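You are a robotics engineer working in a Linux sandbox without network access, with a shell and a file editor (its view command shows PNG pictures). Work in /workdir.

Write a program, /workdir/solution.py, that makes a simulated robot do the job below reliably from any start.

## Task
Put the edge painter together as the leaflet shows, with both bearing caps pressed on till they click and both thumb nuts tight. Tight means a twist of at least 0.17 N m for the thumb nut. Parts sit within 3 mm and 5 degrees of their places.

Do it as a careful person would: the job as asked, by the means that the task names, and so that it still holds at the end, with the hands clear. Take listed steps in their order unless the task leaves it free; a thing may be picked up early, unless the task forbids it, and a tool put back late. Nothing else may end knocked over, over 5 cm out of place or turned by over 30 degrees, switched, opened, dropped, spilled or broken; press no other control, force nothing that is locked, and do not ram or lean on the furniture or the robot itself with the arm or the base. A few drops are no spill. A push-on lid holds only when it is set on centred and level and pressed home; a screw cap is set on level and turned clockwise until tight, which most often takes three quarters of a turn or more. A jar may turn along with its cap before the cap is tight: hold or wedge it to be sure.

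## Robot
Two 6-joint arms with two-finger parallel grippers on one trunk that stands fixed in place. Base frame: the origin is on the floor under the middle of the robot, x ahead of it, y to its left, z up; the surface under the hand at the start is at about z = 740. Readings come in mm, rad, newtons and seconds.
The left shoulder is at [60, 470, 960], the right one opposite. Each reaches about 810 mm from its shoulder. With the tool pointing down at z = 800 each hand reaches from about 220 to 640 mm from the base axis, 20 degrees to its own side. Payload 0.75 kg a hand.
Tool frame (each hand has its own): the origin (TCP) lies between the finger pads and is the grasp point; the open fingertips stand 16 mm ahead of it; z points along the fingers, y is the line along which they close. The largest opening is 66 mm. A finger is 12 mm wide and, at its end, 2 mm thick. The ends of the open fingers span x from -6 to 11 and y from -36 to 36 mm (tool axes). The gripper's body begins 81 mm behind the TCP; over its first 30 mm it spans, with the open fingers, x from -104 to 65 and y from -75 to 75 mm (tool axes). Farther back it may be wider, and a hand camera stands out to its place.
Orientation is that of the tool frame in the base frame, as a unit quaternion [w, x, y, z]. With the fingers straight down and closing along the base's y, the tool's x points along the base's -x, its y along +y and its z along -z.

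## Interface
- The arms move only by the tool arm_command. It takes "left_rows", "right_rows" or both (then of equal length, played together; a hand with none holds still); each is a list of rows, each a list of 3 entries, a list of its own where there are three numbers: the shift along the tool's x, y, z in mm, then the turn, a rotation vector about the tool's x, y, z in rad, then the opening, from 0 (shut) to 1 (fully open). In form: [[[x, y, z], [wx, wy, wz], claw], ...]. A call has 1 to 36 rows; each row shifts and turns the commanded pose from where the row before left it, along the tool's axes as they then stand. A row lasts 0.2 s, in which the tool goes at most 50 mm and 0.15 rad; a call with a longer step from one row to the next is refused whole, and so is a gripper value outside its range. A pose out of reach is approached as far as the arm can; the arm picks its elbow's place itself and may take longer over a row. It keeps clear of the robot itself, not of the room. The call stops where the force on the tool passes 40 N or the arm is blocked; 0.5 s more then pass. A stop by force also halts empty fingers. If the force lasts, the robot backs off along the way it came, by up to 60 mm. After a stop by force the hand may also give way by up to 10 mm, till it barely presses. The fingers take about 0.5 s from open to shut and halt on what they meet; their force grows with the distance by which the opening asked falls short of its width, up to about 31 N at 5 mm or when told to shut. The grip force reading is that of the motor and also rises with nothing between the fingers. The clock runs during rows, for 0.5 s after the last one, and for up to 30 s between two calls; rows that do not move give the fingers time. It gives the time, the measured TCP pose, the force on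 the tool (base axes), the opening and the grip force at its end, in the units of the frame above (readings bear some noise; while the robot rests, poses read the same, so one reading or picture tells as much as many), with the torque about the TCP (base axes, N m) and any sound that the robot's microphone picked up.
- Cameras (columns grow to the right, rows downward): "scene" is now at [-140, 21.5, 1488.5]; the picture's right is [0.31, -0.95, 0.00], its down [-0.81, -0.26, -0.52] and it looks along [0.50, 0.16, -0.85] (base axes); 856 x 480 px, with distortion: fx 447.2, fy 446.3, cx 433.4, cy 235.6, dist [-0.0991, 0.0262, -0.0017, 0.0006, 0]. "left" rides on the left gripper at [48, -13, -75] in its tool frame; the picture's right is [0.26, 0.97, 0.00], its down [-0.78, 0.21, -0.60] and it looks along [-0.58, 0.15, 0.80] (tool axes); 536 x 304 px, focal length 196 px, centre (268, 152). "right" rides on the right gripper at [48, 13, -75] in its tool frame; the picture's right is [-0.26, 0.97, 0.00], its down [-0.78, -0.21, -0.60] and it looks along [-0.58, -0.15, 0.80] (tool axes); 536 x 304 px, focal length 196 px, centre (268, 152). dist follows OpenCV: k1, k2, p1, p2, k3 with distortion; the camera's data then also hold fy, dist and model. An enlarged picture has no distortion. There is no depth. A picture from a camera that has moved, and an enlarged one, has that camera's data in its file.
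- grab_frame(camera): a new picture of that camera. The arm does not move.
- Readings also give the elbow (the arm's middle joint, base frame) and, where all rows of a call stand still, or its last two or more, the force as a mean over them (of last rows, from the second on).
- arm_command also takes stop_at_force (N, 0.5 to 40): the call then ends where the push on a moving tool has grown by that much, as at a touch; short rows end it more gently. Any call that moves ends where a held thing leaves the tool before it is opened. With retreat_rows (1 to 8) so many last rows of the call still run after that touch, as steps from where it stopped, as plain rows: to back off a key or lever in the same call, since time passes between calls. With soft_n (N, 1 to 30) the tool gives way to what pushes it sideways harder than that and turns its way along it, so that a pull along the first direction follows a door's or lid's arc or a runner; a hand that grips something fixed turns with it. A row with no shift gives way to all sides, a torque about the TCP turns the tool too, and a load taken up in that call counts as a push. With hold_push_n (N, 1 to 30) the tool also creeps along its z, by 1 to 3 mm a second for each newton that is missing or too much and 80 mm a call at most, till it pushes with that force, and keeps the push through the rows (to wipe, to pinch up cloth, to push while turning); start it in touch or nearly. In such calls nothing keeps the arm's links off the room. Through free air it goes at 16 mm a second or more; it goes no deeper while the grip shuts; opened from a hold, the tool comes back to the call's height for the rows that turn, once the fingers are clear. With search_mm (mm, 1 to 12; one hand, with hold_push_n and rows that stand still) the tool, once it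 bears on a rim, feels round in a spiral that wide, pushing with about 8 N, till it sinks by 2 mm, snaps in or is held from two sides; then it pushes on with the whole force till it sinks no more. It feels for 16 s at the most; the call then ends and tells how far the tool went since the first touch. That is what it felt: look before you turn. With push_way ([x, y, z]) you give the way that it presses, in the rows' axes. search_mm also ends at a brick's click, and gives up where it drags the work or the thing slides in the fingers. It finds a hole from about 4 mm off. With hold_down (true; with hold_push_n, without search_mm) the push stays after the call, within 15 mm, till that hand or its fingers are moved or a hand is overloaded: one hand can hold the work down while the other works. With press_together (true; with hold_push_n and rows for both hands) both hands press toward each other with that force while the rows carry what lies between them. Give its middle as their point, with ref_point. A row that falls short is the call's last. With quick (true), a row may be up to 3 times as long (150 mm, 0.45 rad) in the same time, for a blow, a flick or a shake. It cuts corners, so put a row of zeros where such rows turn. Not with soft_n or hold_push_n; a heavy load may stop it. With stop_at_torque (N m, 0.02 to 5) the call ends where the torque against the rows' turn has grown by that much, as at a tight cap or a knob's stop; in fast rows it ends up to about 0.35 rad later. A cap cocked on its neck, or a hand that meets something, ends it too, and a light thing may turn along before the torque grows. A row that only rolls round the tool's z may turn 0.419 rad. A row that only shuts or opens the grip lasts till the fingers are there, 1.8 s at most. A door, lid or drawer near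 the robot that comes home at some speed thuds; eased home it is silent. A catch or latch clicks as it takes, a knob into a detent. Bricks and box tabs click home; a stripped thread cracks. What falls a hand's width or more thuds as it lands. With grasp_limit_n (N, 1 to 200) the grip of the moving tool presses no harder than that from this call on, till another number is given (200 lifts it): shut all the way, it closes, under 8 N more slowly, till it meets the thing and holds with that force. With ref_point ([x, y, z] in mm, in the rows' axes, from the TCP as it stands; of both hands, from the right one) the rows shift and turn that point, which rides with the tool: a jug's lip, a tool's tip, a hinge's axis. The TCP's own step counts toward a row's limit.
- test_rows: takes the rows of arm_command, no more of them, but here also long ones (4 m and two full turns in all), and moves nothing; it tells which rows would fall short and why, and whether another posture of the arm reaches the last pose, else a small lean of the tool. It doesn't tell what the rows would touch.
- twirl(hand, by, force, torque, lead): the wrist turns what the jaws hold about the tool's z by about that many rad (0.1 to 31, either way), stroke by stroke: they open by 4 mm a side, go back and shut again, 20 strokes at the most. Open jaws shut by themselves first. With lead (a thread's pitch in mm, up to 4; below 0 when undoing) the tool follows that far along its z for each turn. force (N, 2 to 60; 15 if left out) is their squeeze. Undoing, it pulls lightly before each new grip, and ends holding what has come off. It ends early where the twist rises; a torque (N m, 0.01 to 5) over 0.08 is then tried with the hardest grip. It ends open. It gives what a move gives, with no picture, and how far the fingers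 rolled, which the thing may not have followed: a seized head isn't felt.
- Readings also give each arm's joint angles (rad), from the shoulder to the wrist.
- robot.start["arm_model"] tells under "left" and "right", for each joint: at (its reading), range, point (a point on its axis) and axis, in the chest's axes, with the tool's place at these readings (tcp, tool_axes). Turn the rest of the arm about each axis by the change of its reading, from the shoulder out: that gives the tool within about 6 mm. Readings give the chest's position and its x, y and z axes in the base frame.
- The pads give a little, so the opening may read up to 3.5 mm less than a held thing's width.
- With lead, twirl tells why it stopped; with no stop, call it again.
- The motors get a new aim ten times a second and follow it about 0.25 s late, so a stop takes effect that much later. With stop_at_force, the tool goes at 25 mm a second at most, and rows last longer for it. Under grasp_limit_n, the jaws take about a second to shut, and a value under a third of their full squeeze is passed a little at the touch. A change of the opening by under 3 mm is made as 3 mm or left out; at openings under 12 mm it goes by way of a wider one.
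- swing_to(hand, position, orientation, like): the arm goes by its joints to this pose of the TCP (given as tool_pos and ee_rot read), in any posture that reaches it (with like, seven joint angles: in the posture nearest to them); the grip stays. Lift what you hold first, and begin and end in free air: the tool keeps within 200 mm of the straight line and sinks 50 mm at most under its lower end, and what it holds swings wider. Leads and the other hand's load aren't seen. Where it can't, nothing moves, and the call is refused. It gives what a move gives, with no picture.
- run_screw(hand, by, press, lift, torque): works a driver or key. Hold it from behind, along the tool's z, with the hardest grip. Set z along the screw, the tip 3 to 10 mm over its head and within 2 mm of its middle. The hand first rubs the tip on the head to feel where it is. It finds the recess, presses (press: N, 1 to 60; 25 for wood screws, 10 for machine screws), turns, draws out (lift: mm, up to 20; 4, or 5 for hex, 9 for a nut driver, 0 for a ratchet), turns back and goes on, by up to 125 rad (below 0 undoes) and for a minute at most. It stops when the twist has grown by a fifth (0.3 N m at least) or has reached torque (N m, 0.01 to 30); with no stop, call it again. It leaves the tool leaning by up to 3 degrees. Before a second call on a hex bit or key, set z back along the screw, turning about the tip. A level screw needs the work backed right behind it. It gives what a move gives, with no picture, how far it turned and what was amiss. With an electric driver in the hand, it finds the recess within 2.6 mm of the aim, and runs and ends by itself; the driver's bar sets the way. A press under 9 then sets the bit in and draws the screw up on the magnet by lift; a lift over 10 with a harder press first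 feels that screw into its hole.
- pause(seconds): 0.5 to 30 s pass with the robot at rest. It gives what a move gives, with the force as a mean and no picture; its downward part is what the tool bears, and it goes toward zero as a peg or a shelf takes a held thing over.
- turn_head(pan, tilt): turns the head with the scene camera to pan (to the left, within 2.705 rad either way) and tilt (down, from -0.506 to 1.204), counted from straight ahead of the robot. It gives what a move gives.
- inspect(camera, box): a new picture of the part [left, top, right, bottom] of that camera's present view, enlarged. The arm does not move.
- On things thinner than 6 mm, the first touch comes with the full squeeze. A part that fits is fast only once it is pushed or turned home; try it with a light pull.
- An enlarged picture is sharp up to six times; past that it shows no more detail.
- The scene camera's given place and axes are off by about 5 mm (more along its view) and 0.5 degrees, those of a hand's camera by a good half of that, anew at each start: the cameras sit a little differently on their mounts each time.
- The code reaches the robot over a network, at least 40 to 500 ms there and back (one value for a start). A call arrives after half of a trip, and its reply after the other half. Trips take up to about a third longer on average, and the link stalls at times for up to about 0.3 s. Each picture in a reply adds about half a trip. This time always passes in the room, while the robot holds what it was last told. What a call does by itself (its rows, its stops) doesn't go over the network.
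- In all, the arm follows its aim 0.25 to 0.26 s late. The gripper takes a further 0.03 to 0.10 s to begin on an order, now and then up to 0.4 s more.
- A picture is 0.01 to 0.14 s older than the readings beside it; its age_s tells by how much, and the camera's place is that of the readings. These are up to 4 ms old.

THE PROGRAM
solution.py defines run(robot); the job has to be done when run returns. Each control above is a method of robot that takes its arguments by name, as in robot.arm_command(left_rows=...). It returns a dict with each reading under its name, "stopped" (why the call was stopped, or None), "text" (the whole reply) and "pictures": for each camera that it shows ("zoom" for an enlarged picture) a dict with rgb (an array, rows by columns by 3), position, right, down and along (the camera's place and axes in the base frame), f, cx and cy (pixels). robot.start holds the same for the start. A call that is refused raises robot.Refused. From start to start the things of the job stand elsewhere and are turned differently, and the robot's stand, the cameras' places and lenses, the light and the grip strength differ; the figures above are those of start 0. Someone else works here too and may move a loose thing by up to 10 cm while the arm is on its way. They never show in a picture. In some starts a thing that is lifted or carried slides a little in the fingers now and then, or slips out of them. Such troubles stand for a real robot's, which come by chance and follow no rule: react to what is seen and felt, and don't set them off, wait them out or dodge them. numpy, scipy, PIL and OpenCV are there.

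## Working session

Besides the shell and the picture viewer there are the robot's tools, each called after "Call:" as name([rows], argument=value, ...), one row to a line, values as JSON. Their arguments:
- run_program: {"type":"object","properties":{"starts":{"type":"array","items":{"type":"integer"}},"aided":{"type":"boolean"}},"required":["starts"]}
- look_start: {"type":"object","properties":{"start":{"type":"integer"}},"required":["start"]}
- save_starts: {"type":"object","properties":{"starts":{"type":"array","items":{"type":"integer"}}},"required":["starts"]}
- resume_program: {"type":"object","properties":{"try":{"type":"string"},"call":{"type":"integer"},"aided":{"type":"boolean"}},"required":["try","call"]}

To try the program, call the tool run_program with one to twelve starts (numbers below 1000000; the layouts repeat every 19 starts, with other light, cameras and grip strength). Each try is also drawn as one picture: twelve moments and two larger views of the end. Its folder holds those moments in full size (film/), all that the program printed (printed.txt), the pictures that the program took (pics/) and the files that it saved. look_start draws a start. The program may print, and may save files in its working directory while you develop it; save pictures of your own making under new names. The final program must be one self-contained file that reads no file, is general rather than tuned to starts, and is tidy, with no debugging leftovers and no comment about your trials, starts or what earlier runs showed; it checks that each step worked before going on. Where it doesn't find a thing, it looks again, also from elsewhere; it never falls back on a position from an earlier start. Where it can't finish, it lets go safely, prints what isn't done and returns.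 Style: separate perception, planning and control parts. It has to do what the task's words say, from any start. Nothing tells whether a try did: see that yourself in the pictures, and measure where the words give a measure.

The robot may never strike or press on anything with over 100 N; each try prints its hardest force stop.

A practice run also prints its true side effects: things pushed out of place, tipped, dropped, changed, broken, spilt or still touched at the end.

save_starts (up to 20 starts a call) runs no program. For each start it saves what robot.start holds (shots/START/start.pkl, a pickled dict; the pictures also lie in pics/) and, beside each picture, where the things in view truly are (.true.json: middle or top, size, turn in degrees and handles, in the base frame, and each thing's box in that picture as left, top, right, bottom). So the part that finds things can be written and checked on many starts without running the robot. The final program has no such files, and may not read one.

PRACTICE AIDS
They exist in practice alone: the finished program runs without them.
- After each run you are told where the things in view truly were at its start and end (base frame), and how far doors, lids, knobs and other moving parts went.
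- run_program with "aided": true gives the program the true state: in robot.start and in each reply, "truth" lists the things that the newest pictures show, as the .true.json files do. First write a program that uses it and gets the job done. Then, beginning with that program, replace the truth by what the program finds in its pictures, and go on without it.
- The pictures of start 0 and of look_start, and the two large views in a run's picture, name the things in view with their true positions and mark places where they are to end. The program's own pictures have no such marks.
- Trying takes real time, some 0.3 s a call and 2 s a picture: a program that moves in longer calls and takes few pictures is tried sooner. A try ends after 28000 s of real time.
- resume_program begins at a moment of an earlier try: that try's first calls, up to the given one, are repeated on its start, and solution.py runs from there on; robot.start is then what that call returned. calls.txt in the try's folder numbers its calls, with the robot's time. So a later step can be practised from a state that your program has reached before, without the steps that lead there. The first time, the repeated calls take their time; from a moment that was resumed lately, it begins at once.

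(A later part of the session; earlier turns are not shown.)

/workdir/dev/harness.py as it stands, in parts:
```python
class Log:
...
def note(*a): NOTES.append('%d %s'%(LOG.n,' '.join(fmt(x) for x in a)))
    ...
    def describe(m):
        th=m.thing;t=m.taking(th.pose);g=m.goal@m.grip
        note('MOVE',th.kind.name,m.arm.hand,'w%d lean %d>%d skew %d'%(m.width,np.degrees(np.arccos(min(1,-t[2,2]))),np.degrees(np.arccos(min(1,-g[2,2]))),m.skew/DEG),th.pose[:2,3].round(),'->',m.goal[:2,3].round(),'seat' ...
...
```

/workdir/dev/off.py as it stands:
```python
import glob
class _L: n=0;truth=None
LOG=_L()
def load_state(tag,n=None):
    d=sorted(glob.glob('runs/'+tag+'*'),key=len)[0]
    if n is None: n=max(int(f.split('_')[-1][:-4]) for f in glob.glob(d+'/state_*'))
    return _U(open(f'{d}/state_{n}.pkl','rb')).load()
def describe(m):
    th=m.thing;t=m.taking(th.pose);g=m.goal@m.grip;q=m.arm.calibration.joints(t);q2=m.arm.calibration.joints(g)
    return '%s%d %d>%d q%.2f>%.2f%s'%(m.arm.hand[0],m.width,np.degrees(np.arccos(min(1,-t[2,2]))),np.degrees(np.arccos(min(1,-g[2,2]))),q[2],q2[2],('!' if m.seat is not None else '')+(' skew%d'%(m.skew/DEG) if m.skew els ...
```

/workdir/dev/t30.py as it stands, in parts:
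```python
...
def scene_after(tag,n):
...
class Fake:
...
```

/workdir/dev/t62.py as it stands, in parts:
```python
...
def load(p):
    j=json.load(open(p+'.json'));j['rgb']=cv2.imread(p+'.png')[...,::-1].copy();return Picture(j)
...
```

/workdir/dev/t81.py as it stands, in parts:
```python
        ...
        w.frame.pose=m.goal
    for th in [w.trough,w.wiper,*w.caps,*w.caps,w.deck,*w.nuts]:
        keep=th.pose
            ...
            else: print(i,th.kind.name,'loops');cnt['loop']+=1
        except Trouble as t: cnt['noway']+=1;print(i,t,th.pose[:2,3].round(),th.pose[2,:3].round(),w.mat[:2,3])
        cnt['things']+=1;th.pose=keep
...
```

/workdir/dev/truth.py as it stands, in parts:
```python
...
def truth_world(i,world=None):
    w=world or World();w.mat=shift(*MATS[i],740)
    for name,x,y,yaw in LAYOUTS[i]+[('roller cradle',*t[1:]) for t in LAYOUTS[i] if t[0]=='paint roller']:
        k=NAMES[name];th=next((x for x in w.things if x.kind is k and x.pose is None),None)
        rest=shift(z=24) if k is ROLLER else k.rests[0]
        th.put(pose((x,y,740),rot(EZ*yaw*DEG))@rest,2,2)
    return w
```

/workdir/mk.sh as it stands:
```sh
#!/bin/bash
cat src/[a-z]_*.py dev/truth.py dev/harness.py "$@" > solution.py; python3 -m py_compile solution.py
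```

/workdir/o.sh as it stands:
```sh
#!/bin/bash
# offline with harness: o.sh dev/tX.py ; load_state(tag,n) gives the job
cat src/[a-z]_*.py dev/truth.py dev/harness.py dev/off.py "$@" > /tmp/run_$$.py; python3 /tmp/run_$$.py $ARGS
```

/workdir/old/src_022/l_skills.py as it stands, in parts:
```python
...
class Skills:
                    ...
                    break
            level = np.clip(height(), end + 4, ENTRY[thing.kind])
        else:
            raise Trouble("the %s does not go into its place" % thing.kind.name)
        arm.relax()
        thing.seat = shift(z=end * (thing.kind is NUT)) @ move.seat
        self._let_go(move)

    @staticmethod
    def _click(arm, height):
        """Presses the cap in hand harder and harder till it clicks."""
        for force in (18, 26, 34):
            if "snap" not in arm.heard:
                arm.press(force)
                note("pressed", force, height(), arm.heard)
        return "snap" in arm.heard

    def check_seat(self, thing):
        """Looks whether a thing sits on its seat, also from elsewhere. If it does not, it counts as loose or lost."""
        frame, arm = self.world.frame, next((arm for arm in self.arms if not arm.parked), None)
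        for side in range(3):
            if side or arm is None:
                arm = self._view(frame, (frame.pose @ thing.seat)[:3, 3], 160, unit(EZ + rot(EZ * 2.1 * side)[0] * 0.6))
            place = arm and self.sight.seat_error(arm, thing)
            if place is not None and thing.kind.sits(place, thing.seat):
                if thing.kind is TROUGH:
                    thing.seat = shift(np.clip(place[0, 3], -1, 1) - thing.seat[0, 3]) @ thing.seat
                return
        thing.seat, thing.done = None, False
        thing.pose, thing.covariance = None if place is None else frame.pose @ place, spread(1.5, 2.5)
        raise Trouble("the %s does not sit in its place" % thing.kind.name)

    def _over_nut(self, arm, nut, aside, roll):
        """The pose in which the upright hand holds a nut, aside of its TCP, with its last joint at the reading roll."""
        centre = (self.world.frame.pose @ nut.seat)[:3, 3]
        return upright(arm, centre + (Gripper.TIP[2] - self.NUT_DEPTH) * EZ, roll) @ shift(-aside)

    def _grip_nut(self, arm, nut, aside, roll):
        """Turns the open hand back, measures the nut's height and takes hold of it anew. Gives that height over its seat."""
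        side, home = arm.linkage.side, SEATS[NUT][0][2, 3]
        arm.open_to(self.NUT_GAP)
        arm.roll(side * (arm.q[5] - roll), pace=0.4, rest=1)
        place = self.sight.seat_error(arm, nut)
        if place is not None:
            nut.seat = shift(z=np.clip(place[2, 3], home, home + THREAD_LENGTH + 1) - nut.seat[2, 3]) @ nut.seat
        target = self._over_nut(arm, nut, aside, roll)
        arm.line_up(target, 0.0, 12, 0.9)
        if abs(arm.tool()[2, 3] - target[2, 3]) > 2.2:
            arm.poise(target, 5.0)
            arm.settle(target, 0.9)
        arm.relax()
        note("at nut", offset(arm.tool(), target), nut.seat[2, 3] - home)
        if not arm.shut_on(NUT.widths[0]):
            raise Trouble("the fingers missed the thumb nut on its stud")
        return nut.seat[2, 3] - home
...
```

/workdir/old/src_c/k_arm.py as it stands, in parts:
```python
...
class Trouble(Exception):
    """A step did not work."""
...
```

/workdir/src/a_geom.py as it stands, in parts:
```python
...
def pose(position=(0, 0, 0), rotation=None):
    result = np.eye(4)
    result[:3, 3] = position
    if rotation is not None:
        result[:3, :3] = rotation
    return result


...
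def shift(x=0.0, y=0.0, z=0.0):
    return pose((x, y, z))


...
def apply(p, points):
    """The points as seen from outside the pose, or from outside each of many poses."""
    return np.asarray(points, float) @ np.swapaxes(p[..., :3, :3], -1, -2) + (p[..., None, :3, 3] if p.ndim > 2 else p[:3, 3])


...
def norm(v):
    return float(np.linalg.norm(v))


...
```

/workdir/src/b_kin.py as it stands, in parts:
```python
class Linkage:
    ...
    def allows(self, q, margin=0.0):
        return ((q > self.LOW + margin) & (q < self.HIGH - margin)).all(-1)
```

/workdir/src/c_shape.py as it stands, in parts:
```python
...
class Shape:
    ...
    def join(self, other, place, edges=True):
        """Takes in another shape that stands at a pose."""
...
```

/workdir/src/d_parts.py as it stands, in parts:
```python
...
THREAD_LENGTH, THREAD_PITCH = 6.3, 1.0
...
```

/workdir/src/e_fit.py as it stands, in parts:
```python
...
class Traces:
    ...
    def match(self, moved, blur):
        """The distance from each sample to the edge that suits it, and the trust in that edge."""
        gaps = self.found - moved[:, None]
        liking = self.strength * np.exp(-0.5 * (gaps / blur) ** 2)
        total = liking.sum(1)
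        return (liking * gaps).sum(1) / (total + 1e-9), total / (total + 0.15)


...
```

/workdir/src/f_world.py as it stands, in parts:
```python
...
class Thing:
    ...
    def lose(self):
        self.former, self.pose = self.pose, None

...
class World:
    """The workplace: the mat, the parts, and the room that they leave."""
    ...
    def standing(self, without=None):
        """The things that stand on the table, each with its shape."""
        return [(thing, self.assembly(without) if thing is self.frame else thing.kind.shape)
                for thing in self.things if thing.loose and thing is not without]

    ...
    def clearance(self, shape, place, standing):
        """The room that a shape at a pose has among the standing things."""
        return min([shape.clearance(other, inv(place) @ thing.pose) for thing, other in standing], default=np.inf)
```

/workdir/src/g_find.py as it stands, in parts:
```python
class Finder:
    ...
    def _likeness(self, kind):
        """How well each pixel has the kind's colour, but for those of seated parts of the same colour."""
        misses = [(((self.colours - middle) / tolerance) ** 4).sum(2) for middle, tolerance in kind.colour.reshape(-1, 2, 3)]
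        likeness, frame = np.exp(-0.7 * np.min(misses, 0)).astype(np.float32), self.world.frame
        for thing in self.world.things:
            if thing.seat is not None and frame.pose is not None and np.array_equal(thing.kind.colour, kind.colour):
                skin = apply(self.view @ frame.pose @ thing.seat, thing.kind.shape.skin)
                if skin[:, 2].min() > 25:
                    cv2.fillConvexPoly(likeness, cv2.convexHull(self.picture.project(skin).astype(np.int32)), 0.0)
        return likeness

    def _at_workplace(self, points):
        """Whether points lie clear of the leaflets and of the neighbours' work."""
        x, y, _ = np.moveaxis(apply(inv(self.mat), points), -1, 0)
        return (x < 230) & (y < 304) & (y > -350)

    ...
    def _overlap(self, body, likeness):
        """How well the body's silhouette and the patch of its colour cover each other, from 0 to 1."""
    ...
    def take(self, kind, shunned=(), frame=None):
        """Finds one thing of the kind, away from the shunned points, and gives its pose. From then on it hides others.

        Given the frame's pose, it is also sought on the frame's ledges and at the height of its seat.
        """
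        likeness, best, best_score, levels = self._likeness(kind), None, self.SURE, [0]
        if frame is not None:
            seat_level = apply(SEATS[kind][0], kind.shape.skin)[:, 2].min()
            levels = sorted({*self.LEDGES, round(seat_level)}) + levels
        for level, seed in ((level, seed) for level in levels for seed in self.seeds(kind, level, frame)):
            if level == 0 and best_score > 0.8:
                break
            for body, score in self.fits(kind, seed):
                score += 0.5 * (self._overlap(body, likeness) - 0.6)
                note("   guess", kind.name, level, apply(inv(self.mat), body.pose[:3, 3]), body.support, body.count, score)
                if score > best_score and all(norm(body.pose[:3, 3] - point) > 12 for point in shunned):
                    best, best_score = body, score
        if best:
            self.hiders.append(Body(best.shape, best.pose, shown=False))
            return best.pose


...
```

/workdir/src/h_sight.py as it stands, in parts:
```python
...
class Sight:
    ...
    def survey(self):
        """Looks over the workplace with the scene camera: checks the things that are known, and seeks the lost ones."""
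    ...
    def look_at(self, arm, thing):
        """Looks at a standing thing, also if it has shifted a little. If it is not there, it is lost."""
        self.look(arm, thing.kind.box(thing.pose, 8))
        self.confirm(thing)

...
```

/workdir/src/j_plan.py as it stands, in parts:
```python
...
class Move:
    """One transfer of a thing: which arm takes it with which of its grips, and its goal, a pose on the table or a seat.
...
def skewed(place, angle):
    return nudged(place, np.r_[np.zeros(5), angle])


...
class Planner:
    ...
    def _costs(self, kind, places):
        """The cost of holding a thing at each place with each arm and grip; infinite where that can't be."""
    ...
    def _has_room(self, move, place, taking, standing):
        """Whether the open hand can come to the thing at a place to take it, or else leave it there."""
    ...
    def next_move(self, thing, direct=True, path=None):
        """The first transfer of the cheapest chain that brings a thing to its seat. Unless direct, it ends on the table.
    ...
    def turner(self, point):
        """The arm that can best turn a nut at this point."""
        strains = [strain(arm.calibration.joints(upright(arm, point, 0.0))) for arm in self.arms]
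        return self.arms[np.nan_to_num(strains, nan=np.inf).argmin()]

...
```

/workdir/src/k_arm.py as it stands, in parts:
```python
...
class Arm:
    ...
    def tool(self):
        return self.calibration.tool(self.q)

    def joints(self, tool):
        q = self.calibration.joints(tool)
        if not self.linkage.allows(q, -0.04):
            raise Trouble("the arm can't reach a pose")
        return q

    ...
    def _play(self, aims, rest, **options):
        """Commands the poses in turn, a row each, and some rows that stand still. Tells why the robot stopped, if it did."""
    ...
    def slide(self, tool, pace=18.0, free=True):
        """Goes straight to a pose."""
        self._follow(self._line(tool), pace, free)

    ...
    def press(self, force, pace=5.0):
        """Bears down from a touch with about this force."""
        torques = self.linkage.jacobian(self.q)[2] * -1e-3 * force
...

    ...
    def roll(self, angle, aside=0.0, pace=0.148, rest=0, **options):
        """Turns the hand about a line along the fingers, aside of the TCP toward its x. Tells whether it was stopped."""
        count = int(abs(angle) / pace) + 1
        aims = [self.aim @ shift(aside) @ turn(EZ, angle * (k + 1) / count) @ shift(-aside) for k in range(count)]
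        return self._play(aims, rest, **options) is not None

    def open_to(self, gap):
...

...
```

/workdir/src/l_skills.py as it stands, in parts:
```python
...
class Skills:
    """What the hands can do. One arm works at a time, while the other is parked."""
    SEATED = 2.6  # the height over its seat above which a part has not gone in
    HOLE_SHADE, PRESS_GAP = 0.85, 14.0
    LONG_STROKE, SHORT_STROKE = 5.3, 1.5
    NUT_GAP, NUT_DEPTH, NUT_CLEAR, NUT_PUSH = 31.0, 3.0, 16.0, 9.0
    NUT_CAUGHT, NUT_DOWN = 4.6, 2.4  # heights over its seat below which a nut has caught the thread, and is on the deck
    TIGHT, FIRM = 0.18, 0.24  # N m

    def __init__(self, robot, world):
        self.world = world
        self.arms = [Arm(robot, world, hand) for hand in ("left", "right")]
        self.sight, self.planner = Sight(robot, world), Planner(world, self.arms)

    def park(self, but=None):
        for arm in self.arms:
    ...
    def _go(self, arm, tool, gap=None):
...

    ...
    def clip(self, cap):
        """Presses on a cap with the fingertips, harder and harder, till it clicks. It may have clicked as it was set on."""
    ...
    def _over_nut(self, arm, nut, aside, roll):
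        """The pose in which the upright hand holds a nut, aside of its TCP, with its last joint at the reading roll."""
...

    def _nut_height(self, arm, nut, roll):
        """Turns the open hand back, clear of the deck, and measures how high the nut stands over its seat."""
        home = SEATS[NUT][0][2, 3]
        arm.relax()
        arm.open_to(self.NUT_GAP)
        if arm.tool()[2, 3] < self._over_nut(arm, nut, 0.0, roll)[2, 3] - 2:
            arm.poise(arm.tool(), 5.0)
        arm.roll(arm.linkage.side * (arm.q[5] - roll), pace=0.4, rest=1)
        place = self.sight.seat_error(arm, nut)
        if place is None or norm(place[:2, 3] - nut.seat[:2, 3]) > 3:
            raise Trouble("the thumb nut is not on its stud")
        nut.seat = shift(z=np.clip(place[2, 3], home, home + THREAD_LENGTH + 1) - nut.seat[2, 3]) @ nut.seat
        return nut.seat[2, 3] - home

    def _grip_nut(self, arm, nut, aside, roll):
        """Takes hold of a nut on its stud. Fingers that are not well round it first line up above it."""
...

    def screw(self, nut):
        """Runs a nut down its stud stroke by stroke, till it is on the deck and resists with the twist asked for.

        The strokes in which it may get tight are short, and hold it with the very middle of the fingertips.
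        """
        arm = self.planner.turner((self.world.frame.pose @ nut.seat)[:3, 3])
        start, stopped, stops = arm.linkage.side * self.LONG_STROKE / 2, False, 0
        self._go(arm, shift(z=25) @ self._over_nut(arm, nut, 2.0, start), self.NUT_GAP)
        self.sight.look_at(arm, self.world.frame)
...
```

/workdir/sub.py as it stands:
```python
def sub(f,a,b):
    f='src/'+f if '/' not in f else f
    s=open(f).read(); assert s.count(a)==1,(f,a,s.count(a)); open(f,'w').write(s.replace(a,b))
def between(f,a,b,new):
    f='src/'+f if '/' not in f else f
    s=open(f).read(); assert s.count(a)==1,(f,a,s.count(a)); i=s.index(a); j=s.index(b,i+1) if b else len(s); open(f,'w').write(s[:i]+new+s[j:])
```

View /workdir/v/a.png

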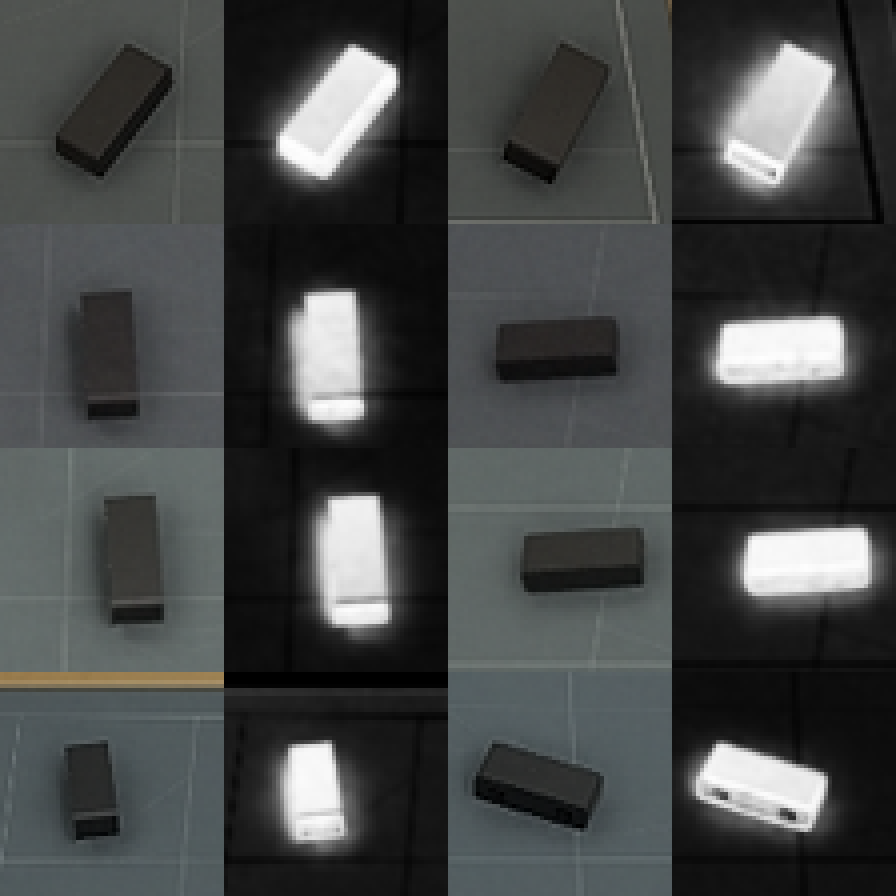

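```bash
cd /workdir; kill -- -$(cat /tmp/bash_jobs.1000/3e2f04bd56f7/pid) 2>/dev/null; cp /tmp/b0.txt /tmp/b0_old.txt; cp /tmp/b1.txt /tmp/b1_old.txt; wc -l /tmp/b?_old.txt; rm -rf old/src_062; cp -r src old/src_062
python3 - <<'E'
from sub import *
sub('src/g_find.py','''        likeness, frame = np.exp(-0.7 * np.min(misses, 0)).astype(np.float32), self.world.frame
''','''        likeness, frame = ((np.exp(-0.7 * np.min(misses, 0)) - 0.18) / 0.67).clip(0, 1).astype(np.float32), self.world.frame
''')
sub('src/g_find.py','''        """Whether points lie clear of the leaflets and of the neighbours' work."""''','''        """Whether points lie over the table, clear of the leaflets and of the neighbours' work."""''')
sub('src/g_find.py','return (x < 230) & (y < 304)','return (x > World.NEAR_EDGE) & (x < 230) & (y < 304)')
E
cat > dev/t94.py <<'E'
# later surveys: the loose caps are lost and sought again, also on the frame
import json,sys,os
exec(open('dev/t30.py').read().split('for tag in sys')[0])
part,parts=int(sys.argv[1]),int(sys.argv[2])
for d in sorted(glob.glob('runs/062_start*')+glob.glob('runs/05[02]_start*'))[part::parts]:
    tag=d[5:]
    ns=[int(l.split()[0]) for l in open(d+'/notes.txt') if 'STATE bearing cap' in l]
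    for n in sorted(set(ns))[:2]:
        try: job=load_state(tag,n);p=scene_after(tag,n)
        except Exception as e: continue
        if not p or job.world.frame.pose is None or not p[1][1]: continue
        w=job.world;job.sight.robot=Fake(p)
        tr=[np.array(t['centre'],float) for t in p[1][1] if 'bearing cap' in t['name'] and t['centre'][2]<760]
        for c in w.caps:
            if c.seat is None and not c.held: c.lose();c.failures=2;c.empty_places=[]
        NOTES.clear();job.sight.survey()
        real=[-1]*len(tr);fake=[-1,-1]
        for l in NOTES:
            if 'guess bearing cap' in l:
                q=apply(w.mat,np.array(l.split('[')[1].split(']')[0].split(),float));sc=float(l.split()[-1]);up=int(q[2]>750)
                e=[norm((q-t)[:2]) for t in tr]
                if e and min(e)<15 and not up: k=int(np.argmin(e));real[k]=max(real[k],sc)
                elif not e or min(e)>25: fake[up]=max(fake[up],sc)
        seat=[l.split()[-3:-1] for l in NOTES if 'at seat bearing' in l][-1:]
        bad=[c for c in w.caps if not c.done and not c.held and (c.pose is None or c.seat is not None or min([norm(c.pose[:2,3]-t[:2]) for t in tr],default=99)>15)]
        print(tag,n,'real',' '.join('%.2f'%x for x in real),'fake table %.2f raised %.2f'%tuple(fake),seat,'BAD' if bad else '',flush=True)
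E
(ARGS="0 2" timeout 560 ./o.sh dev/t94.py > /tmp/c0.txt 2>&1 &  ARGS="1 2" timeout 560 ./o.sh dev/t94.py > /tmp/c1.txt 2>&1; wait); cat /tmp/c0.txt /tmp/c1.txt
```

```text
  33 /tmp/b0_old.txt
  33 /tmp/b1_old.txt
  66 total
050_start145 170 real 0.89 0.86 fake table -1.00 raised 0.31 [['0.57', '0.00']] 
050_start145 280 real 0.86 fake table -1.00 raised 0.37 [['0.58', '0.00']] 
050_start147 259 real 0.87 0.84 fake table -1.00 raised 0.61 [['0.60', '0.00']] 
050_start147 358 real 0.84 fake table -1.00 raised 0.62 [['0.59', '0.01']] 
050_start149 168 real 0.86 0.91 fake table -1.00 raised 0.25 [['0.47', '0.01']] 
050_start149 277 real 0.86 fake table -1.00 raised -1.00 [['0.45', '0.01']] 
050_start151 233 real 0.73 0.87 fake table -1.00 raised -1.00 [['0.50', '0.00']] 
050_start151 318 real 0.74 fake table -1.00 raised -1.00 [['0.49', '0.00']] 
050_start162 261 real 0.81 0.66 fake table -1.00 raised 0.47 [['0.55', '0.05']] 
050_start162 365 real 0.67 fake table 0.29 raised 0.48 [['0.52', '0.02']] 
050_start181 259 real 0.81 0.66 fake table -1.00 raised 0.46 [['0.61', '0.04']] 
050_start181 357 real 0.66 fake table 0.33 raised 0.46 [['0.61', '0.03']] 
052_start153 188 real 0.86 0.86 fake table -1.00 raised 0.51 [['0.62', '0.00']] 
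052_start153 204 real 0.86 0.83 fake table -1.00 raised 0.52 [['0.59', '0.00']] 
052_start155 185 real 0.88 0.94 fake table -1.00 raised 0.69 [['0.53', '0.01']] 
052_start155 285 real 0.88 fake table -1.00 raised 0.60 [['0.58', '0.02']] 
052_start157 190 real 0.79 0.82 fake table 0.44 raised 0.73 [['0.57', '0.05']] 
052_start157 240 real 0.79 -1.00 fake table 0.43 raised 0.59 [['0.58', '0.05']] BAD
052_start159 191 real 0.89 0.87 fake table -1.00 raised 0.43 [['0.50', '0.00']] 
052_start159 294 real 0.89 fake table -1.00 raised 0.42 [['0.52', '0.00']] 
052_start161 780 real 0.85 0.84 fake table -1.00 raised 0.48 [['0.58', '0.00']] 
052_start161 795 real 0.79 0.83 fake table -1.00 raised 0.48 [['0.59', '0.00']] 
062_start155 177 real 0.88 0.94 fake table -1.00 raised 0.78 [['0.46', '0.01']] 
062_start155 284 real 0.88 fake table -1.00 raised 0.72 [['0.48', '0.01']] 
062_start159 189 real 0.89 0.88 fake table -1.00 raised 0.45 [['0.54', '0.00']] 
062_start159 297 real 0.89 fake table -1.00 raised 0.44 [['0.54', '0.00']] 
062_start183 163 real 0.89 0.85 fake table -1.00 raised 0.32 [['0.57', '0.01']] 
062_start183 267 real 0.85 fake table -1.00 raised 0.32 [['0.57', '0.01']] 
062_start185 272 real 0.87 0.84 fake table -1.00 raised 0.65 [['0.57', '0.01']] 
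062_start185 350 real 0.84 fake table -1.00 raised 0.65 [['0.57', '0.01']] 
050_start146 217 real 0.91 0.85 fake table -1.00 raised 0.46 [['0.49', '0.01']] 
050_start146 330 real 0.86 fake table -1.00 raised 0.41 [['0.64', '0.01']] 
050_start148 228 real 0.87 0.86 fake table -1.00 raised 0.61 [['0.55', '0.01']] 
050_start148 343 real 0.86 fake table -1.00 raised 0.61 [['0.56', '0.01']] 
050_start150 203 real 0.85 0.86 fake table -1.00 raised 0.35 [['0.52', '0.01']] 
050_start150 316 real 0.85 fake table -1.00 raised 0.32 [['0.52', '0.01']] 
050_start152 161 real 0.85 0.75 fake table -1.00 raised 0.49 [['0.61', '0.01']] 
050_start152 269 real 0.75 fake table -1.00 raised 0.43 [['0.63', '0.01']] 
050_start163 273 real 0.88 0.80 fake table 0.46 raised 0.37 [['0.49', '0.04']] 
050_start163 358 real 0.80 fake table 0.30 raised 0.39 [['0.50', '0.03']] 
050_start182 256 real 0.88 0.80 fake table 0.34 raised 0.32 [['0.53', '0.03']] 
050_start182 337 real 0.80 fake table 0.31 raised 0.36 [['0.53', '0.03']] 
052_start154 219 real 0.75 0.88 fake table -1.00 raised 0.61 [['0.56', '0.02']] 
052_start154 331 real 0.74 fake table -1.00 raised 0.64 [['0.55', '0.02']] 
052_start156 183 real 0.81 0.82 fake table -1.00 raised 0.50 [['0.63', '0.02']] 
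052_start156 261 real 0.80 fake table -1.00 raised 0.51 [['0.62', '0.02']] 
052_start158 183 real 0.84 0.79 fake table 0.34 raised 0.66 [['0.59', '0.01']] 
052_start158 285 real 0.79 fake table 0.64 raised 0.68 [['0.56', '0.01']] 
052_start160 218 real 0.85 0.86 fake table -1.00 raised -1.00 [['0.50', '0.00']] 
052_start160 324 real 0.85 fake table -1.00 raised -1.00 [['0.48', '0.00']] 
052_start201 225 real 0.88 0.80 fake table -1.00 raised 0.37 [['0.50', '0.05']] 
052_start201 308 real 0.79 fake table 0.40 raised 0.38 [['0.53', '0.04']] 
062_start157 185 real 0.79 0.82 fake table 0.56 raised 0.51 [['0.64', '0.05']] 
062_start157 293 real 0.79 fake table 0.52 raised 0.51 [['0.64', '0.01']] 
062_start180 234 real 0.85 0.84 fake table -1.00 raised 0.42 [['0.49', '0.00']] 
062_start180 274 real 0.73 0.84 fake table -1.00 raised -1.00 [['0.42', '0.00']] 
062_start184 211 real 0.96 0.87 fake table -1.00 raised 0.49 [['0.59', '0.01']] 
062_start184 322 real 0.87 fake table -1.00 raised 0.43 [['0.72', '0.00']] 
062_start77777 266 real 0.85 0.63 fake table 0.32 raised 0.70 [['0.63', '0.00']] BAD
062_start77777 376 real 0.64 fake table 0.32 raised 0.70 [['0.63', '0.00']] BAD
```

```bash
cd /workdir; python3 - <<'E'
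import glob,re,numpy as np,pickle
for d in sorted(glob.glob('runs/0[456]*_start*')):
    try: L=open(d+'/notes.txt').read().splitlines()
    except: continue
    best=None;log=None
    for i,l in enumerate(L):
        m=re.match(r'(\d+) +guess (.*?) (\d+) \[(.*)\] \S+ \S+ (\S+)',l)
        if m:
            if best is None or float(m.group(5))>best[0]: best=(float(m.group(5)),int(m.group(3)),m.group(2))
        elif ' found ' in l:
            if best and best[1]>0 and 'False' not in l:
                p=np.array(l.split('[')[1].split(']')[0].split(),float);n=int(l.split()[0])
                log=log or pickle.load(open(d+'/log.pkl','rb'))
                T=[t['centre'] for k,nm,kk,r in log if abs(k-n)<3 for t in r.get('truth') or [] if best[2] in t['name'] and 'cradle' not in t['name']]
                e=min([np.linalg.norm(p-t) for t in T],default=999)
                print(d[5:],n,best,'err %.0f'%e)
            best=None
E
```

```text
046_start144 99 (0.71, 53, 'trough') err 71
046_start144 110 (0.71, 53, 'trough') err 87
046_start144 562 (0.85, 24, 'wiper') err 14
052_start157 244 (0.61, 15, 'bearing cap') err 172
052_start157 286 (0.61, 15, 'bearing cap') err 176
052_start157 303 (0.63, 15, 'bearing cap') err 174
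052_start157 338 (0.62, 15, 'bearing cap') err 177
052_start157 353 (0.68, 46, 'bearing cap') err 167
052_start157 400 (0.72, 46, 'bearing cap') err 169
052_start157 442 (0.64, 15, 'bearing cap') err 173
052_start157 492 (0.67, 15, 'bearing cap') err 182
052_start157 512 (0.7, 15, 'bearing cap') err 180
052_start157 533 (0.61, 15, 'bearing cap') err 179
052_start161 550 (0.63, 53, 'roller') err 31
052_start161 566 (0.61, 53, 'roller') err 26
062_start77777 392 (0.69, 15, 'bearing cap') err 42
062_start77777 411 (0.64, 46, 'bearing cap') err 23
062_start77777 430 (0.69, 12, 'bearing cap') err 47
```

```bash
cd /workdir; python3 - <<'E'
from sub import *
sub('src/g_find.py','''                score += 0.5 * (self._overlap(body, likeness) - 0.6)
''','''                score += 0.5 * (self._overlap(body, likeness) - 0.6) - 0.12 * (level > 0)
''')
sub('src/g_find.py','''        Given the frame's pose, it is also sought on the frame's ledges and at the height of its seat.
''','''        Given the frame's pose, it is also sought on the frame's ledges and at the height of its seat. There it has to be
        plainer, since the frame has many edges and shadows of its own.
''')
sub('src/g_find.py','if level == 0 and best_score > 0.8:','if level == 0 and best_score > 0.88:')
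sub('src/k_arm.py','''TCP toward its x. Tells whether it was stopped."""''','''TCP toward its x. Tells why it was stopped, if it was."""''')
sub('src/k_arm.py','return self._play(aims, rest, **options) is not None','return self._play(aims, rest, **options)')
sub('src/l_skills.py','TIGHT, FIRM = 0.18, 0.24  # N m','SNUG, TIGHT, FIRM = 0.12, 0.18, 0.24  # N m')
between('src/l_skills.py','    def screw(self, nut):','''        arm.open_to(self.NUT_GAP)
        arm.slide(arm.tool() @ shift(z=-30))''','''    @staticmethod
    def _stroke(arm, angle, aside, twist):
        """Turns the nut in the fingers, and tells whether it came to resist with this twist."""
        reason = arm.roll(angle, aside, stop_at_torque=twist)
        note("stroke" if twist < Skills.FIRM else "firmed", reason is not None, angle, twist, arm.q[5], arm.gap)
        if reason and "torque" not in reason:
            raise Trouble("the fingers have slid off the thumb nut")
        return reason is not None

    def screw(self, nut):
        """Runs a nut down its stud stroke by stroke, till it is on the deck and resists with the twist asked for.

        The strokes in which it may get tight are short, and hold it with the very middle of the fingertips.
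        """
        arm = self.planner.turner((self.world.frame.pose @ nut.seat)[:3, 3])
        start, stopped, short, stops = arm.linkage.side * self.LONG_STROKE / 2, False, False, 0
        self._go(arm, shift(z=25) @ self._over_nut(arm, nut, 2.0, start), self.NUT_GAP)
        self.sight.look_at(arm, self.world.frame)
        for _ in range(22):
            height = self._nut_height(arm, nut, start)
            free_turn, down = 2 * np.pi * (height - 0.5) / THREAD_PITCH, height < self.NUT_DOWN
            short = stopped or free_turn < 2 or short and down
            aside, angle, twist = (3.5, self.SHORT_STROKE, self.TIGHT) if short else (2.0, min(free_turn, self.LONG_STROKE), self.SNUG)
            self._grip_nut(arm, nut, aside, start)
            if height > self.NUT_CAUGHT:
                arm.press(self.NUT_PUSH)
            stopped = self._stroke(arm, angle, aside, twist if down else self.TIGHT)
            stops += stopped and short and down
            if stops == 2:
                break
            nut.seat = shift(z=-min(height, THREAD_PITCH * angle / (2 * np.pi)) * (not stopped)) @ nut.seat
        if not stops:
            raise Trouble("the thumb nut does not get tight")
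        for _ in range(2):
            self._nut_height(arm, nut, start)
            self._grip_nut(arm, nut, 3.5, start)
            if self._stroke(arm, 1.0, 3.5, self.FIRM):
                break
''')
E
cat sub.py; sed -n '/def _stroke/,$p' src/l_skills.py
```

```text
def sub(f,a,b):
    f='src/'+f if '/' not in f else f
    s=open(f).read(); assert s.count(a)==1,(f,a,s.count(a)); open(f,'w').write(s.replace(a,b))
def between(f,a,b,new):
    f='src/'+f if '/' not in f else f
    s=open(f).read(); assert s.count(a)==1,(f,a,s.count(a)); i=s.index(a); j=s.index(b,i+1) if b else len(s); open(f,'w').write(s[:i]+new+s[j:])
    def _stroke(arm, angle, aside, twist):
        """Turns the nut in the fingers, and tells whether it came to resist with this twist."""
        reason = arm.roll(angle, aside, stop_at_torque=twist)
        note("stroke" if twist < Skills.FIRM else "firmed", reason is not None, angle, twist, arm.q[5], arm.gap)
        if reason and "torque" not in reason:
            raise Trouble("the fingers have slid off the thumb nut")
        return reason is not None

    def screw(self, nut):
        """Runs a nut down its stud stroke by stroke, till it is on the deck and resists with the twist asked for.

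        The strokes in which it may get tight are short, and hold it with the very middle of the fingertips.
        """
        arm = self.planner.turner((self.world.frame.pose @ nut.seat)[:3, 3])
        start, stopped, short, stops = arm.linkage.side * self.LONG_STROKE / 2, False, False, 0
        self._go(arm, shift(z=25) @ self._over_nut(arm, nut, 2.0, start), self.NUT_GAP)
        self.sight.look_at(arm, self.world.frame)
        for _ in range(22):
            height = self._nut_height(arm, nut, start)
            free_turn, down = 2 * np.pi * (height - 0.5) / THREAD_PITCH, height < self.NUT_DOWN
            short = stopped or free_turn < 2 or short and down
            aside, angle, twist = (3.5, self.SHORT_STROKE, self.TIGHT) if short else (2.0, min(free_turn, self.LONG_STROKE), self.SNUG)
            self._grip_nut(arm, nut, aside, start)
            if height > self.NUT_CAUGHT:
                arm.press(self.NUT_PUSH)
            stopped = self._stroke(arm, angle, aside, twist if down else self.TIGHT)
            stops += stopped and short and down
            if stops == 2:
                break
            nut.seat = shift(z=-min(height, THREAD_PITCH * angle / (2 * np.pi)) * (not stopped)) @ nut.seat
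        if not stops:
            raise Trouble("the thumb nut does not get tight")
        for _ in range(2):
            self._nut_height(arm, nut, start)
            self._grip_nut(arm, nut, 3.5, start)
            if self._stroke(arm, 1.0, 3.5, self.FIRM):
                break
        arm.open_to(self.NUT_GAP)
        arm.slide(arm.tool() @ shift(z=-30))
```

```bash
cd /workdir; python3 - <<'E'
from sub import *
sub('l_skills.py','''            aside, angle, twist = (3.5, self.SHORT_STROKE, self.TIGHT) if short else (2.0, min(free_turn, self.LONG_STROKE), self.SNUG)
''','''            aside, angle = (3.5, self.SHORT_STROKE) if short else (2.0, min(free_turn, self.LONG_STROKE))
''')
sub('l_skills.py','twist if down else self.TIGHT','self.SNUG if down and not short else self.TIGHT')
E
sed -i 's/for th in \[w.trough,w.wiper,\*w.caps,\*w.caps,w.deck,\*w.nuts\]:/for th in [w.trough,w.wiper,*w.caps,*w.caps,w.deck,*w.nuts]:/; s/print(i,t,th.pose\[:2,3\].round(),th.pose\[2,:3\].round(),w.mat\[:2,3\])/print(i,t,th.pose[:2,3].round(),th.pose[2,:3].round(),w.mat[:2,3],flush=True);pickle.dump((i,th.kind.name,[t.pose for t in w.things],w.things.index(th)),open("data\/noway_%d_%d.pkl"%(i,cnt["noway"]),"wb"))/' dev/t81.py
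(ARGS="100 130" timeout 560 ./o.sh dev/t81.py > /tmp/c0.txt 2>&1 &  ARGS="200 230" timeout 560 ./o.sh dev/t81.py > /tmp/c1.txt 2>&1; wait); cat /tmp/c0.txt /tmp/c1.txt | cut -c1-250
```

```text
118 there is no way to move the deck [416. 148.] [0. 0. 1.] [395. -80.]
126 there is no way to move the bearing cap [223. 182.] [0. 1. 0.] [395.  70.]
Counter({'moves': 597, 'things': 270, 'noway': 2})
202 there is no way to move the deck [210.  34.] [0. 0. 1.] [395.  70.]
216 there is no way to move the bearing cap [209. -31.] [0. 1. 0.] [395.  20.]
221 there is no way to move the bearing cap [223. 184.] [ 0. -0. -1.] [395.  70.]
Counter({'moves': 608, 'things': 270, 'noway': 3})
```

```bash
cd /workdir; grep -n -A8 "def plate_shape" src/d_parts.py | cut -c1-170; cat > dev/t95.py <<'E'
import sys
job=load_state('037_start60',323);p=job.planner
for f in sorted(glob.glob('data/noway_*')):
    i,name,poses_,k=pickle.load(open(f,'rb'));w=truth_world(i%19);p.world=w
    for a in p.arms: a.world=w
    for t,x in zip(w.things,poses_): t.pose=x
    th=w.things[k];kind=th.kind;w.leaflet_line=218
    c=p._costs(kind,[skewed(th.pose,s) for s in p.SKEWS])
    print(f,name,th.pose[:3,3].round(),'yaw',np.degrees(np.arctan2(th.pose[1,0],th.pose[0,0])).round(),'finite',np.isfinite(c).sum((1,2)),'frame',w.frame.pose[:2,3].round(),'clear',round(w.clearance(kind.shape,th.pose,w.standing(th)),1))
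    tools=th.pose@kind.grips;lean=np.degrees(np.arccos((-tools[:,2,2]).clip(-1,1)));ok=(lean<53)&(np.abs(tools[:,2,1])<0.2)
    room=w.room(apply(tools,p.PROBES)).min(1)
    for g in np.flatnonzero(ok&(room>-10)):
        qs=[a.calibration.joints(tools[g]) for a in p.arms]
        print('   w%d lean %d room %.0f'%(kind.widths[g],lean[g],room[g]),'z',tools[g][:2,2].round(1),[bool(a.linkage.allows(q)) for a,q in zip(p.arms,qs)],np.isfinite(c[-1,:,g]),'hasroom',p._has_room(Move(th,p.arms[0],g,th.pose,snug=True),th.pose,True,w.standing(th)),[q.round(2).tolist() for q in qs if np.isfinite(q).all()][:0])
E
./o.sh dev/t95.py | cut -c1-200 | head -70
```

```text
111:def plate_shape():
112-    """The plate on which the robot's arms stand, in the base frame."""
113-    shape = Shape(1.0)
114-    shape.block((-100, -700, 780), (195, 700, 800))
115-    return shape
116-
117-
118-class Gripper:
119-    """The hand, in the axes of its tool."""
data/noway_118_1.pkl deck [416. 148. 740.] yaw -11.0 finite [43 53 57 67 55] frame [ 360. -153.] clear 17.2
   w34 lean 0 room 26 z [0. 0.] [True, False] [ True False] hasroom True []
   w34 lean 0 room 26 z [0. 0.] [True, False] [ True False] hasroom True []
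   w34 lean 7 room 29 z [-0.1  0. ] [True, False] [ True False] hasroom True []
   w34 lean 7 room 30 z [-0.1  0. ] [True, False] [ True False] hasroom True []
   w34 lean 14 room 31 z [-0.3  0. ] [True, False] [ True False] hasroom True []
   w34 lean 14 room 31 z [-0.3  0. ] [True, False] [ True False] hasroom True []
   w34 lean 22 room 26 z [-0.4  0.1] [True, False] [ True False] hasroom True []
   w34 lean 22 room 32 z [-0.4  0.1] [True, False] [ True False] hasroom True []
   w34 lean 29 room 27 z [-0.5  0.1] [True, False] [ True False] hasroom True []
   w34 lean 29 room 29 z [-0.5  0.1] [True, False] [ True False] hasroom True []
   w34 lean 37 room 19 z [-0.6  0.1] [False, False] [False False] hasroom True []
   w34 lean 37 room 21 z [-0.6  0.1] [False, False] [False False] hasroom True []
   w34 lean 45 room 1 z [-0.7  0.1] [False, False] [False False] hasroom True []
   w34 lean 45 room 21 z [-0.7  0.1] [False, False] [False False] hasroom True []
   w34 lean 52 room 20 z [-0.8  0.2] [False, False] [False False] hasroom True []
   w34 lean 45 room 2 z [ 0.7 -0.1] [True, False] [False False] hasroom True []
   w34 lean 37 room 16 z [ 0.6 -0.1] [True, False] [ True False] hasroom True []
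   w34 lean 30 room 17 z [ 0.5 -0.1] [True, False] [ True False] hasroom True []
   w34 lean 30 room 6 z [ 0.5 -0.1] [True, False] [ True False] hasroom True []
   w34 lean 22 room 18 z [ 0.4 -0.1] [True, False] [ True False] hasroom True []
   w34 lean 22 room 16 z [ 0.4 -0.1] [True, False] [ True False] hasroom True []
   w34 lean 15 room 20 z [ 0.3 -0. ] [True, False] [ True False] hasroom True []
   w34 lean 15 room 19 z [ 0.3 -0. ] [True, False] [ True False] hasroom True []
   w34 lean 7 room 24 z [ 0.1 -0. ] [True, False] [ True False] hasroom True []
   w34 lean 7 room 23 z [ 0.1 -0. ] [True, False] [ True False] hasroom True []
   w34 lean 0 room 28 z [0. 0.] [True, False] [ True False] hasroom True []
   w34 lean 0 room 28 z [0. 0.] [True, False] [ True False] hasroom True []
   w34 lean 7 room 30 z [-0.1  0. ] [True, False] [ True False] hasroom True []
   w34 lean 7 room 31 z [-0.1  0. ] [True, False] [ True False] hasroom True []
   w34 lean 14 room 31 z [-0.3  0. ] [True, False] [ True False] hasroom True []
   w34 lean 14 room 33 z [-0.3  0. ] [True, False] [ True False] hasroom True []
   w34 lean 22 room 31 z [-0.4  0.1] [True, False] [ True False] hasroom True []
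   w34 lean 22 room 35 z [-0.4  0.1] [True, False] [ True False] hasroom True []
   w34 lean 29 room 31 z [-0.5  0.1] [False, False] [False False] hasroom True []
   w34 lean 29 room 28 z [-0.5  0.1] [False, False] [False False] hasroom True []
   w34 lean 37 room 18 z [-0.6  0.1] [False, False] [False False] hasroom True []
   w34 lean 37 room 25 z [-0.6  0.1] [False, False] [False False] hasroom True []
   w34 lean 45 room -1 z [-0.7  0.1] [False, False] [False False] hasroom False []
   w34 lean 45 room 26 z [-0.7  0.1] [False, False] [False False] hasroom True []
   w34 lean 52 room 18 z [-0.8  0.2] [False, False] [False False] hasroom True []
   w34 lean 45 room 1 z [ 0.7 -0.1] [True, False] [False False] hasroom False []
   w34 lean 37 room 15 z [ 0.6 -0.1] [True, False] [ True False] hasroom True []
   w34 lean 30 room 21 z [ 0.5 -0.1] [True, False] [ True False] hasroom True []
   w34 lean 30 room 5 z [ 0.5 -0.1] [True, False] [ True False] hasroom True []
   w34 lean 22 room 22 z [ 0.4 -0.1] [True, False] [ True False] hasroom True []
   w34 lean 22 room 21 z [ 0.4 -0.1] [True, False] [ True False] hasroom True []
   w34 lean 15 room 23 z [ 0.3 -0. ] [True, False] [ True False] hasroom True []
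   w34 lean 15 room 22 z [ 0.3 -0. ] [True, False] [ True False] hasroom True []
   w34 lean 7 room 25 z [ 0.1 -0. ] [True, False] [ True False] hasroom True []
   w34 lean 7 room 24 z [ 0.1 -0. ] [True, False] [ True False] hasroom True []
   w34 lean 0 room 28 z [0. 0.] [True, False] [ True False] hasroom True []
   w34 lean 0 room 28 z [0. 0.] [True, False] [ True False] hasroom True []
   w34 lean 7 room 27 z [-0.1  0. ] [True, False] [ True False] hasroom True []
   w34 lean 7 room 26 z [-0.1  0. ] [True, False] [ True False] hasroom True []
   w34 lean 14 room 28 z [-0.3  0. ] [True, False] [ True False] hasroom True []
   w34 lean 14 room 27 z [-0.3  0. ] [True, False] [ True False] hasroom True []
   w34 lean 22 room 23 z [-0.4  0.1] [True, False] [ True False] hasroom True []
   w34 lean 22 room 28 z [-0.4  0.1] [True, False] [ True False] hasroom True []
   w34 lean 29 room 23 z [-0.5  0.1] [True, False] [ True False] hasroom True []
   w34 lean 29 room 28 z [-0.5  0.1] [True, False] [ True False] hasroom True []
   w34 lean 37 room 18 z [-0.6  0.1] [True, False] [False False] hasroom True []
   w34 lean 37 room 16 z [-0.6  0.1] [True, False] [False False] hasroom True []
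   w34 lean 45 room -1 z [-0.7  0.1] [False, False] [False False] hasroom False []
   w34 lean 45 room 17 z [-0.7  0.1] [False, False] [False False] hasroom True []
   w34 lean 52 room 17 z [-0.8  0.2] [False, False] [False False] hasroom True []
   w34 lean 45 room 1 z [ 0.7 -0.1] [True, False] [False False] hasroom False []
   w34 lean 37 room 11 z [ 0.6 -0.1] [True, False] [ True False] hasroom True []
   w34 lean 30 room 12 z [ 0.5 -0.1] [True, False] [ True False] hasroom True []
   w34 lean 30 room 5 z [ 0.5 -0.1] [True, False] [ True False] hasroom True []
```

```bash
cd /workdir; cat > dev/t95.py <<'E'
import sys
job=load_state('037_start60',323);p=job.planner
for f in sorted(glob.glob('data/noway_*')):
    i,name,poses_,k=pickle.load(open(f,'rb'));w=truth_world(i%19);p.world=w
    for a in p.arms: a.world=w
    for t,x in zip(w.things,poses_): t.pose=x
    th=w.things[k];kind=th.kind;res=[]
    for _ in range(4):
        try: res.append(describe(p.next_move(th)))
        except Trouble: res.append('-')
    w.leaflet_line=218
    c=p._costs(kind,[skewed(th.pose,s) for s in p.SKEWS])
    print(f,name,th.pose[:3,3].round(),'yaw',np.degrees(np.arctan2(th.pose[1,0],th.pose[0,0])).round(),'finite',np.isfinite(c).sum((1,2)),'frame',w.frame.pose[:2,3].round(),'clear',round(w.clearance(kind.shape,th.pose,w.standing(th)),1),res)
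    if set(res)!={'-'}: continue
    tools=th.pose@kind.grips;lean=np.degrees(np.arccos((-tools[:,2,2]).clip(-1,1)));ok=(lean<53)&(np.abs(tools[:,2,1])<0.2)
    room=w.room(apply(tools,p.PROBES)).min(1)
    for g in np.flatnonzero(ok&(room>-10))[:9]:
        qs=[a.calibration.joints(tools[g]) for a in p.arms]
        print('   w%d lean %d room %.0f'%(kind.widths[g],lean[g],room[g]),'z',tools[g][:2,2].round(1),[bool(a.linkage.allows(q)) for a,q in zip(p.arms,qs)],np.isfinite(c[-1,:,g]),'hasroom',p._has_room(Move(th,p.arms[0],g,th.pose,snug=True),th.pose,True,w.standing(th)),[q.round(1).tolist() for q in qs if np.isfinite(q).all()])
E
./o.sh dev/t95.py | cut -c1-200 | head -50
```

```text
data/noway_118_1.pkl deck [416. 148. 740.] yaw -11.0 finite [43 53 57 67 55] frame [ 360. -153.] clear 17.2 ['-', '-', '-', '-']
   w34 lean 0 room 26 z [0. 0.] [True, False] [ True False] hasroom True [[0.7, 0.7, 1.5, 0.0, 0.9, 0.5]]
   w34 lean 0 room 26 z [0. 0.] [True, False] [ True False] hasroom True [[0.7, 0.7, 1.5, 0.0, 0.9, -2.6]]
   w34 lean 7 room 29 z [-0.1  0. ] [True, False] [ True False] hasroom True [[0.7, 0.8, 1.4, 0.1, 1.1, 0.5]]
   w34 lean 7 room 30 z [-0.1  0. ] [True, False] [ True False] hasroom True [[0.7, 0.8, 1.4, 0.1, 1.1, -2.6]]
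   w34 lean 14 room 31 z [-0.3  0. ] [True, False] [ True False] hasroom True [[0.7, 0.9, 1.2, 0.2, 1.3, 0.4]]
   w34 lean 14 room 31 z [-0.3  0. ] [True, False] [ True False] hasroom True [[0.7, 0.9, 1.3, 0.1, 1.3, -2.7]]
   w34 lean 22 room 26 z [-0.4  0.1] [True, False] [ True False] hasroom True [[0.6, 1.0, 1.0, 0.2, 1.5, 0.4]]
   w34 lean 22 room 32 z [-0.4  0.1] [True, False] [ True False] hasroom True [[0.7, 1.0, 1.1, 0.2, 1.4, -2.7]]
   w34 lean 29 room 27 z [-0.5  0.1] [True, False] [ True False] hasroom True [[0.6, 1.1, 0.8, 0.2, 1.7, 0.4]]
data/noway_126_2.pkl bearing cap [223. 182. 745.] yaw -141.0 finite [7 6 2 5 4] frame [399. 100.] clear 10.5 ['-', '-', '-', '-']
   w30 lean 52 room 5 z [-0.5  0.6] [False, False] [False False] hasroom False [[1.0, 1.0, 1.4, 0.1, 1.7, -3.1], [1.1, 1.3, 0.6, 1.0, 1.1, -1.6]]
   w30 lean 45 room 0 z [-0.4  0.6] [False, False] [False False] hasroom False [[1.0, 0.9, 1.5, 0.1, 1.6, -3.1], [1.1, 1.3, 0.5, 0.8, 1.1, -1.4]]
   w30 lean 45 room -3 z [-0.4  0.6] [True, False] [False False] hasroom False [[1.0, 0.9, 1.5, 0.1, 1.6, 0.1], [1.1, 1.3, 0.6, 0.8, 1.1, 1.7]]
   w30 lean 37 room -4 z [-0.4  0.5] [False, False] [False False] hasroom False [[1.0, 0.8, 1.6, 0.1, 1.4, -3.0]]
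   w30 lean 37 room -1 z [-0.4  0.5] [True, False] [False False] hasroom False [[1.0, 0.8, 1.6, 0.1, 1.4, 0.1], [1.1, 1.3, 0.4, 0.6, 1.2, 1.8]]
   w30 lean 30 room -10 z [-0.3  0.4] [False, False] [False False] hasroom False [[1.0, 0.7, 1.7, 0.1, 1.2, -3.0]]
   w30 lean 30 room -6 z [-0.3  0.4] [True, False] [False False] hasroom False [[1.0, 0.7, 1.7, 0.1, 1.3, 0.1]]
   w12 lean 14 room -9 z [-0.2 -0.2] [True, False] [False False] hasroom False [[0.9, 0.4, 2.2, 0.5, 0.6, 1.1]]
   w12 lean 22 room -3 z [-0.3 -0.2] [True, False] [False False] hasroom False [[0.8, 0.4, 2.2, 0.7, 0.7, 0.9]]
data/noway_202_1.pkl deck [210.  34. 740.] yaw 80.0 finite [0 0 0 0 0] frame [399. 100.] clear 40.6 ['-', '-', '-', '-']
data/noway_216_2.pkl bearing cap [209. -31. 745.] yaw 131.0 finite [4 1 0 1 0] frame [319.   4.] clear 11.8 ['-', '-', '-', '-']
   w30 lean 37 room -7 z [-0.5 -0.4] [True, False] [False False] hasroom False [[1.0, 0.8, 1.5, 0.9, 0.9, 1.2], [1.1, 1.2, 0.7, 0.3, 1.9, 0.4]]
   w30 lean 44 room -3 z [-0.5 -0.5] [True, False] [False False] hasroom False [[1.0, 0.9, 1.5, 1.0, 1.0, 1.0]]
   w30 lean 44 room -5 z [-0.5 -0.5] [True, False] [False False] hasroom False [[1.0, 0.9, 1.5, 1.0, 1.0, -2.1], [1.1, 1.4, 0.4, 0.3, 2.1, -2.7]]
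   w30 lean 52 room 1 z [-0.6 -0.5] [True, False] [False False] hasroom False [[0.9, 0.9, 1.5, 1.2, 1.1, -2.2]]
   w12 lean 45 room -9 z [-0.5  0.5] [False, True] [False False] hasroom False [[0.9, 0.7, 1.8, 1.2, 0.9, 0.8]]
   w12 lean 52 room -7 z [-0.5  0.6] [False, True] [False False] hasroom False [[0.9, 0.8, 1.8, 1.3, 1.0, -2.4]]
data/noway_221_3.pkl bearing cap [223. 184. 746.] yaw -145.0 finite [8 7 3 5 5] frame [399. 100.] clear 11.0 ['-', '-', '-', '-']
   w30 lean 52 room 2 z [-0.5  0.6] [False, False] [False False] hasroom False [[1.0, 0.9, 1.4, 0.1, 1.7, -3.1], [1.1, 1.3, 0.7, 1.0, 1.0, -1.6]]
   w30 lean 45 room -2 z [-0.4  0.6] [False, False] [False False] hasroom False [[1.0, 0.9, 1.5, 0.1, 1.6, -3.1], [1.1, 1.3, 0.6, 0.8, 1.0, -1.4]]
   w30 lean 45 room -2 z [-0.4  0.6] [True, False] [False False] hasroom False [[1.0, 0.9, 1.5, 0.1, 1.6, 0.1], [1.1, 1.2, 0.7, 0.9, 1.0, 1.7]]
   w30 lean 37 room -6 z [-0.4  0.5] [False, False] [False False] hasroom False [[1.0, 0.8, 1.6, 0.1, 1.4, -3.1], [1.2, 1.3, 0.4, 0.6, 1.1, -1.2]]
   w30 lean 37 room -3 z [-0.4  0.5] [True, False] [False False] hasroom False [[1.0, 0.8, 1.6, 0.1, 1.4, 0.1], [1.1, 1.3, 0.6, 0.7, 1.1, 1.8]]
   w30 lean 29 room -8 z [-0.3  0.4] [True, False] [False False] hasroom False [[1.0, 0.7, 1.7, 0.1, 1.3, 0.1]]
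   w10 lean 14 room -6 z [-0.2 -0.1] [True, False] [False False] hasroom False [[0.9, 0.4, 2.2, 0.5, 0.6, 1.1]]
   w10 lean 22 room -0 z [-0.3 -0.2] [True, False] [False False] hasroom False [[0.8, 0.5, 2.2, 0.7, 0.7, 0.9]]
   w10 lean 22 room -6 z [-0.3 -0.2] [True, False] [False False] hasroom False [[0.8, 0.4, 2.2, 0.7, 0.7, -2.2]]
```

```bash
cd /workdir; (ARGS="0 2" ./o.sh dev/t92.py > /tmp/b0.txt 2>&1 &) ; sleep 2; ./mk.sh; echo ok
```

```text
ok
```

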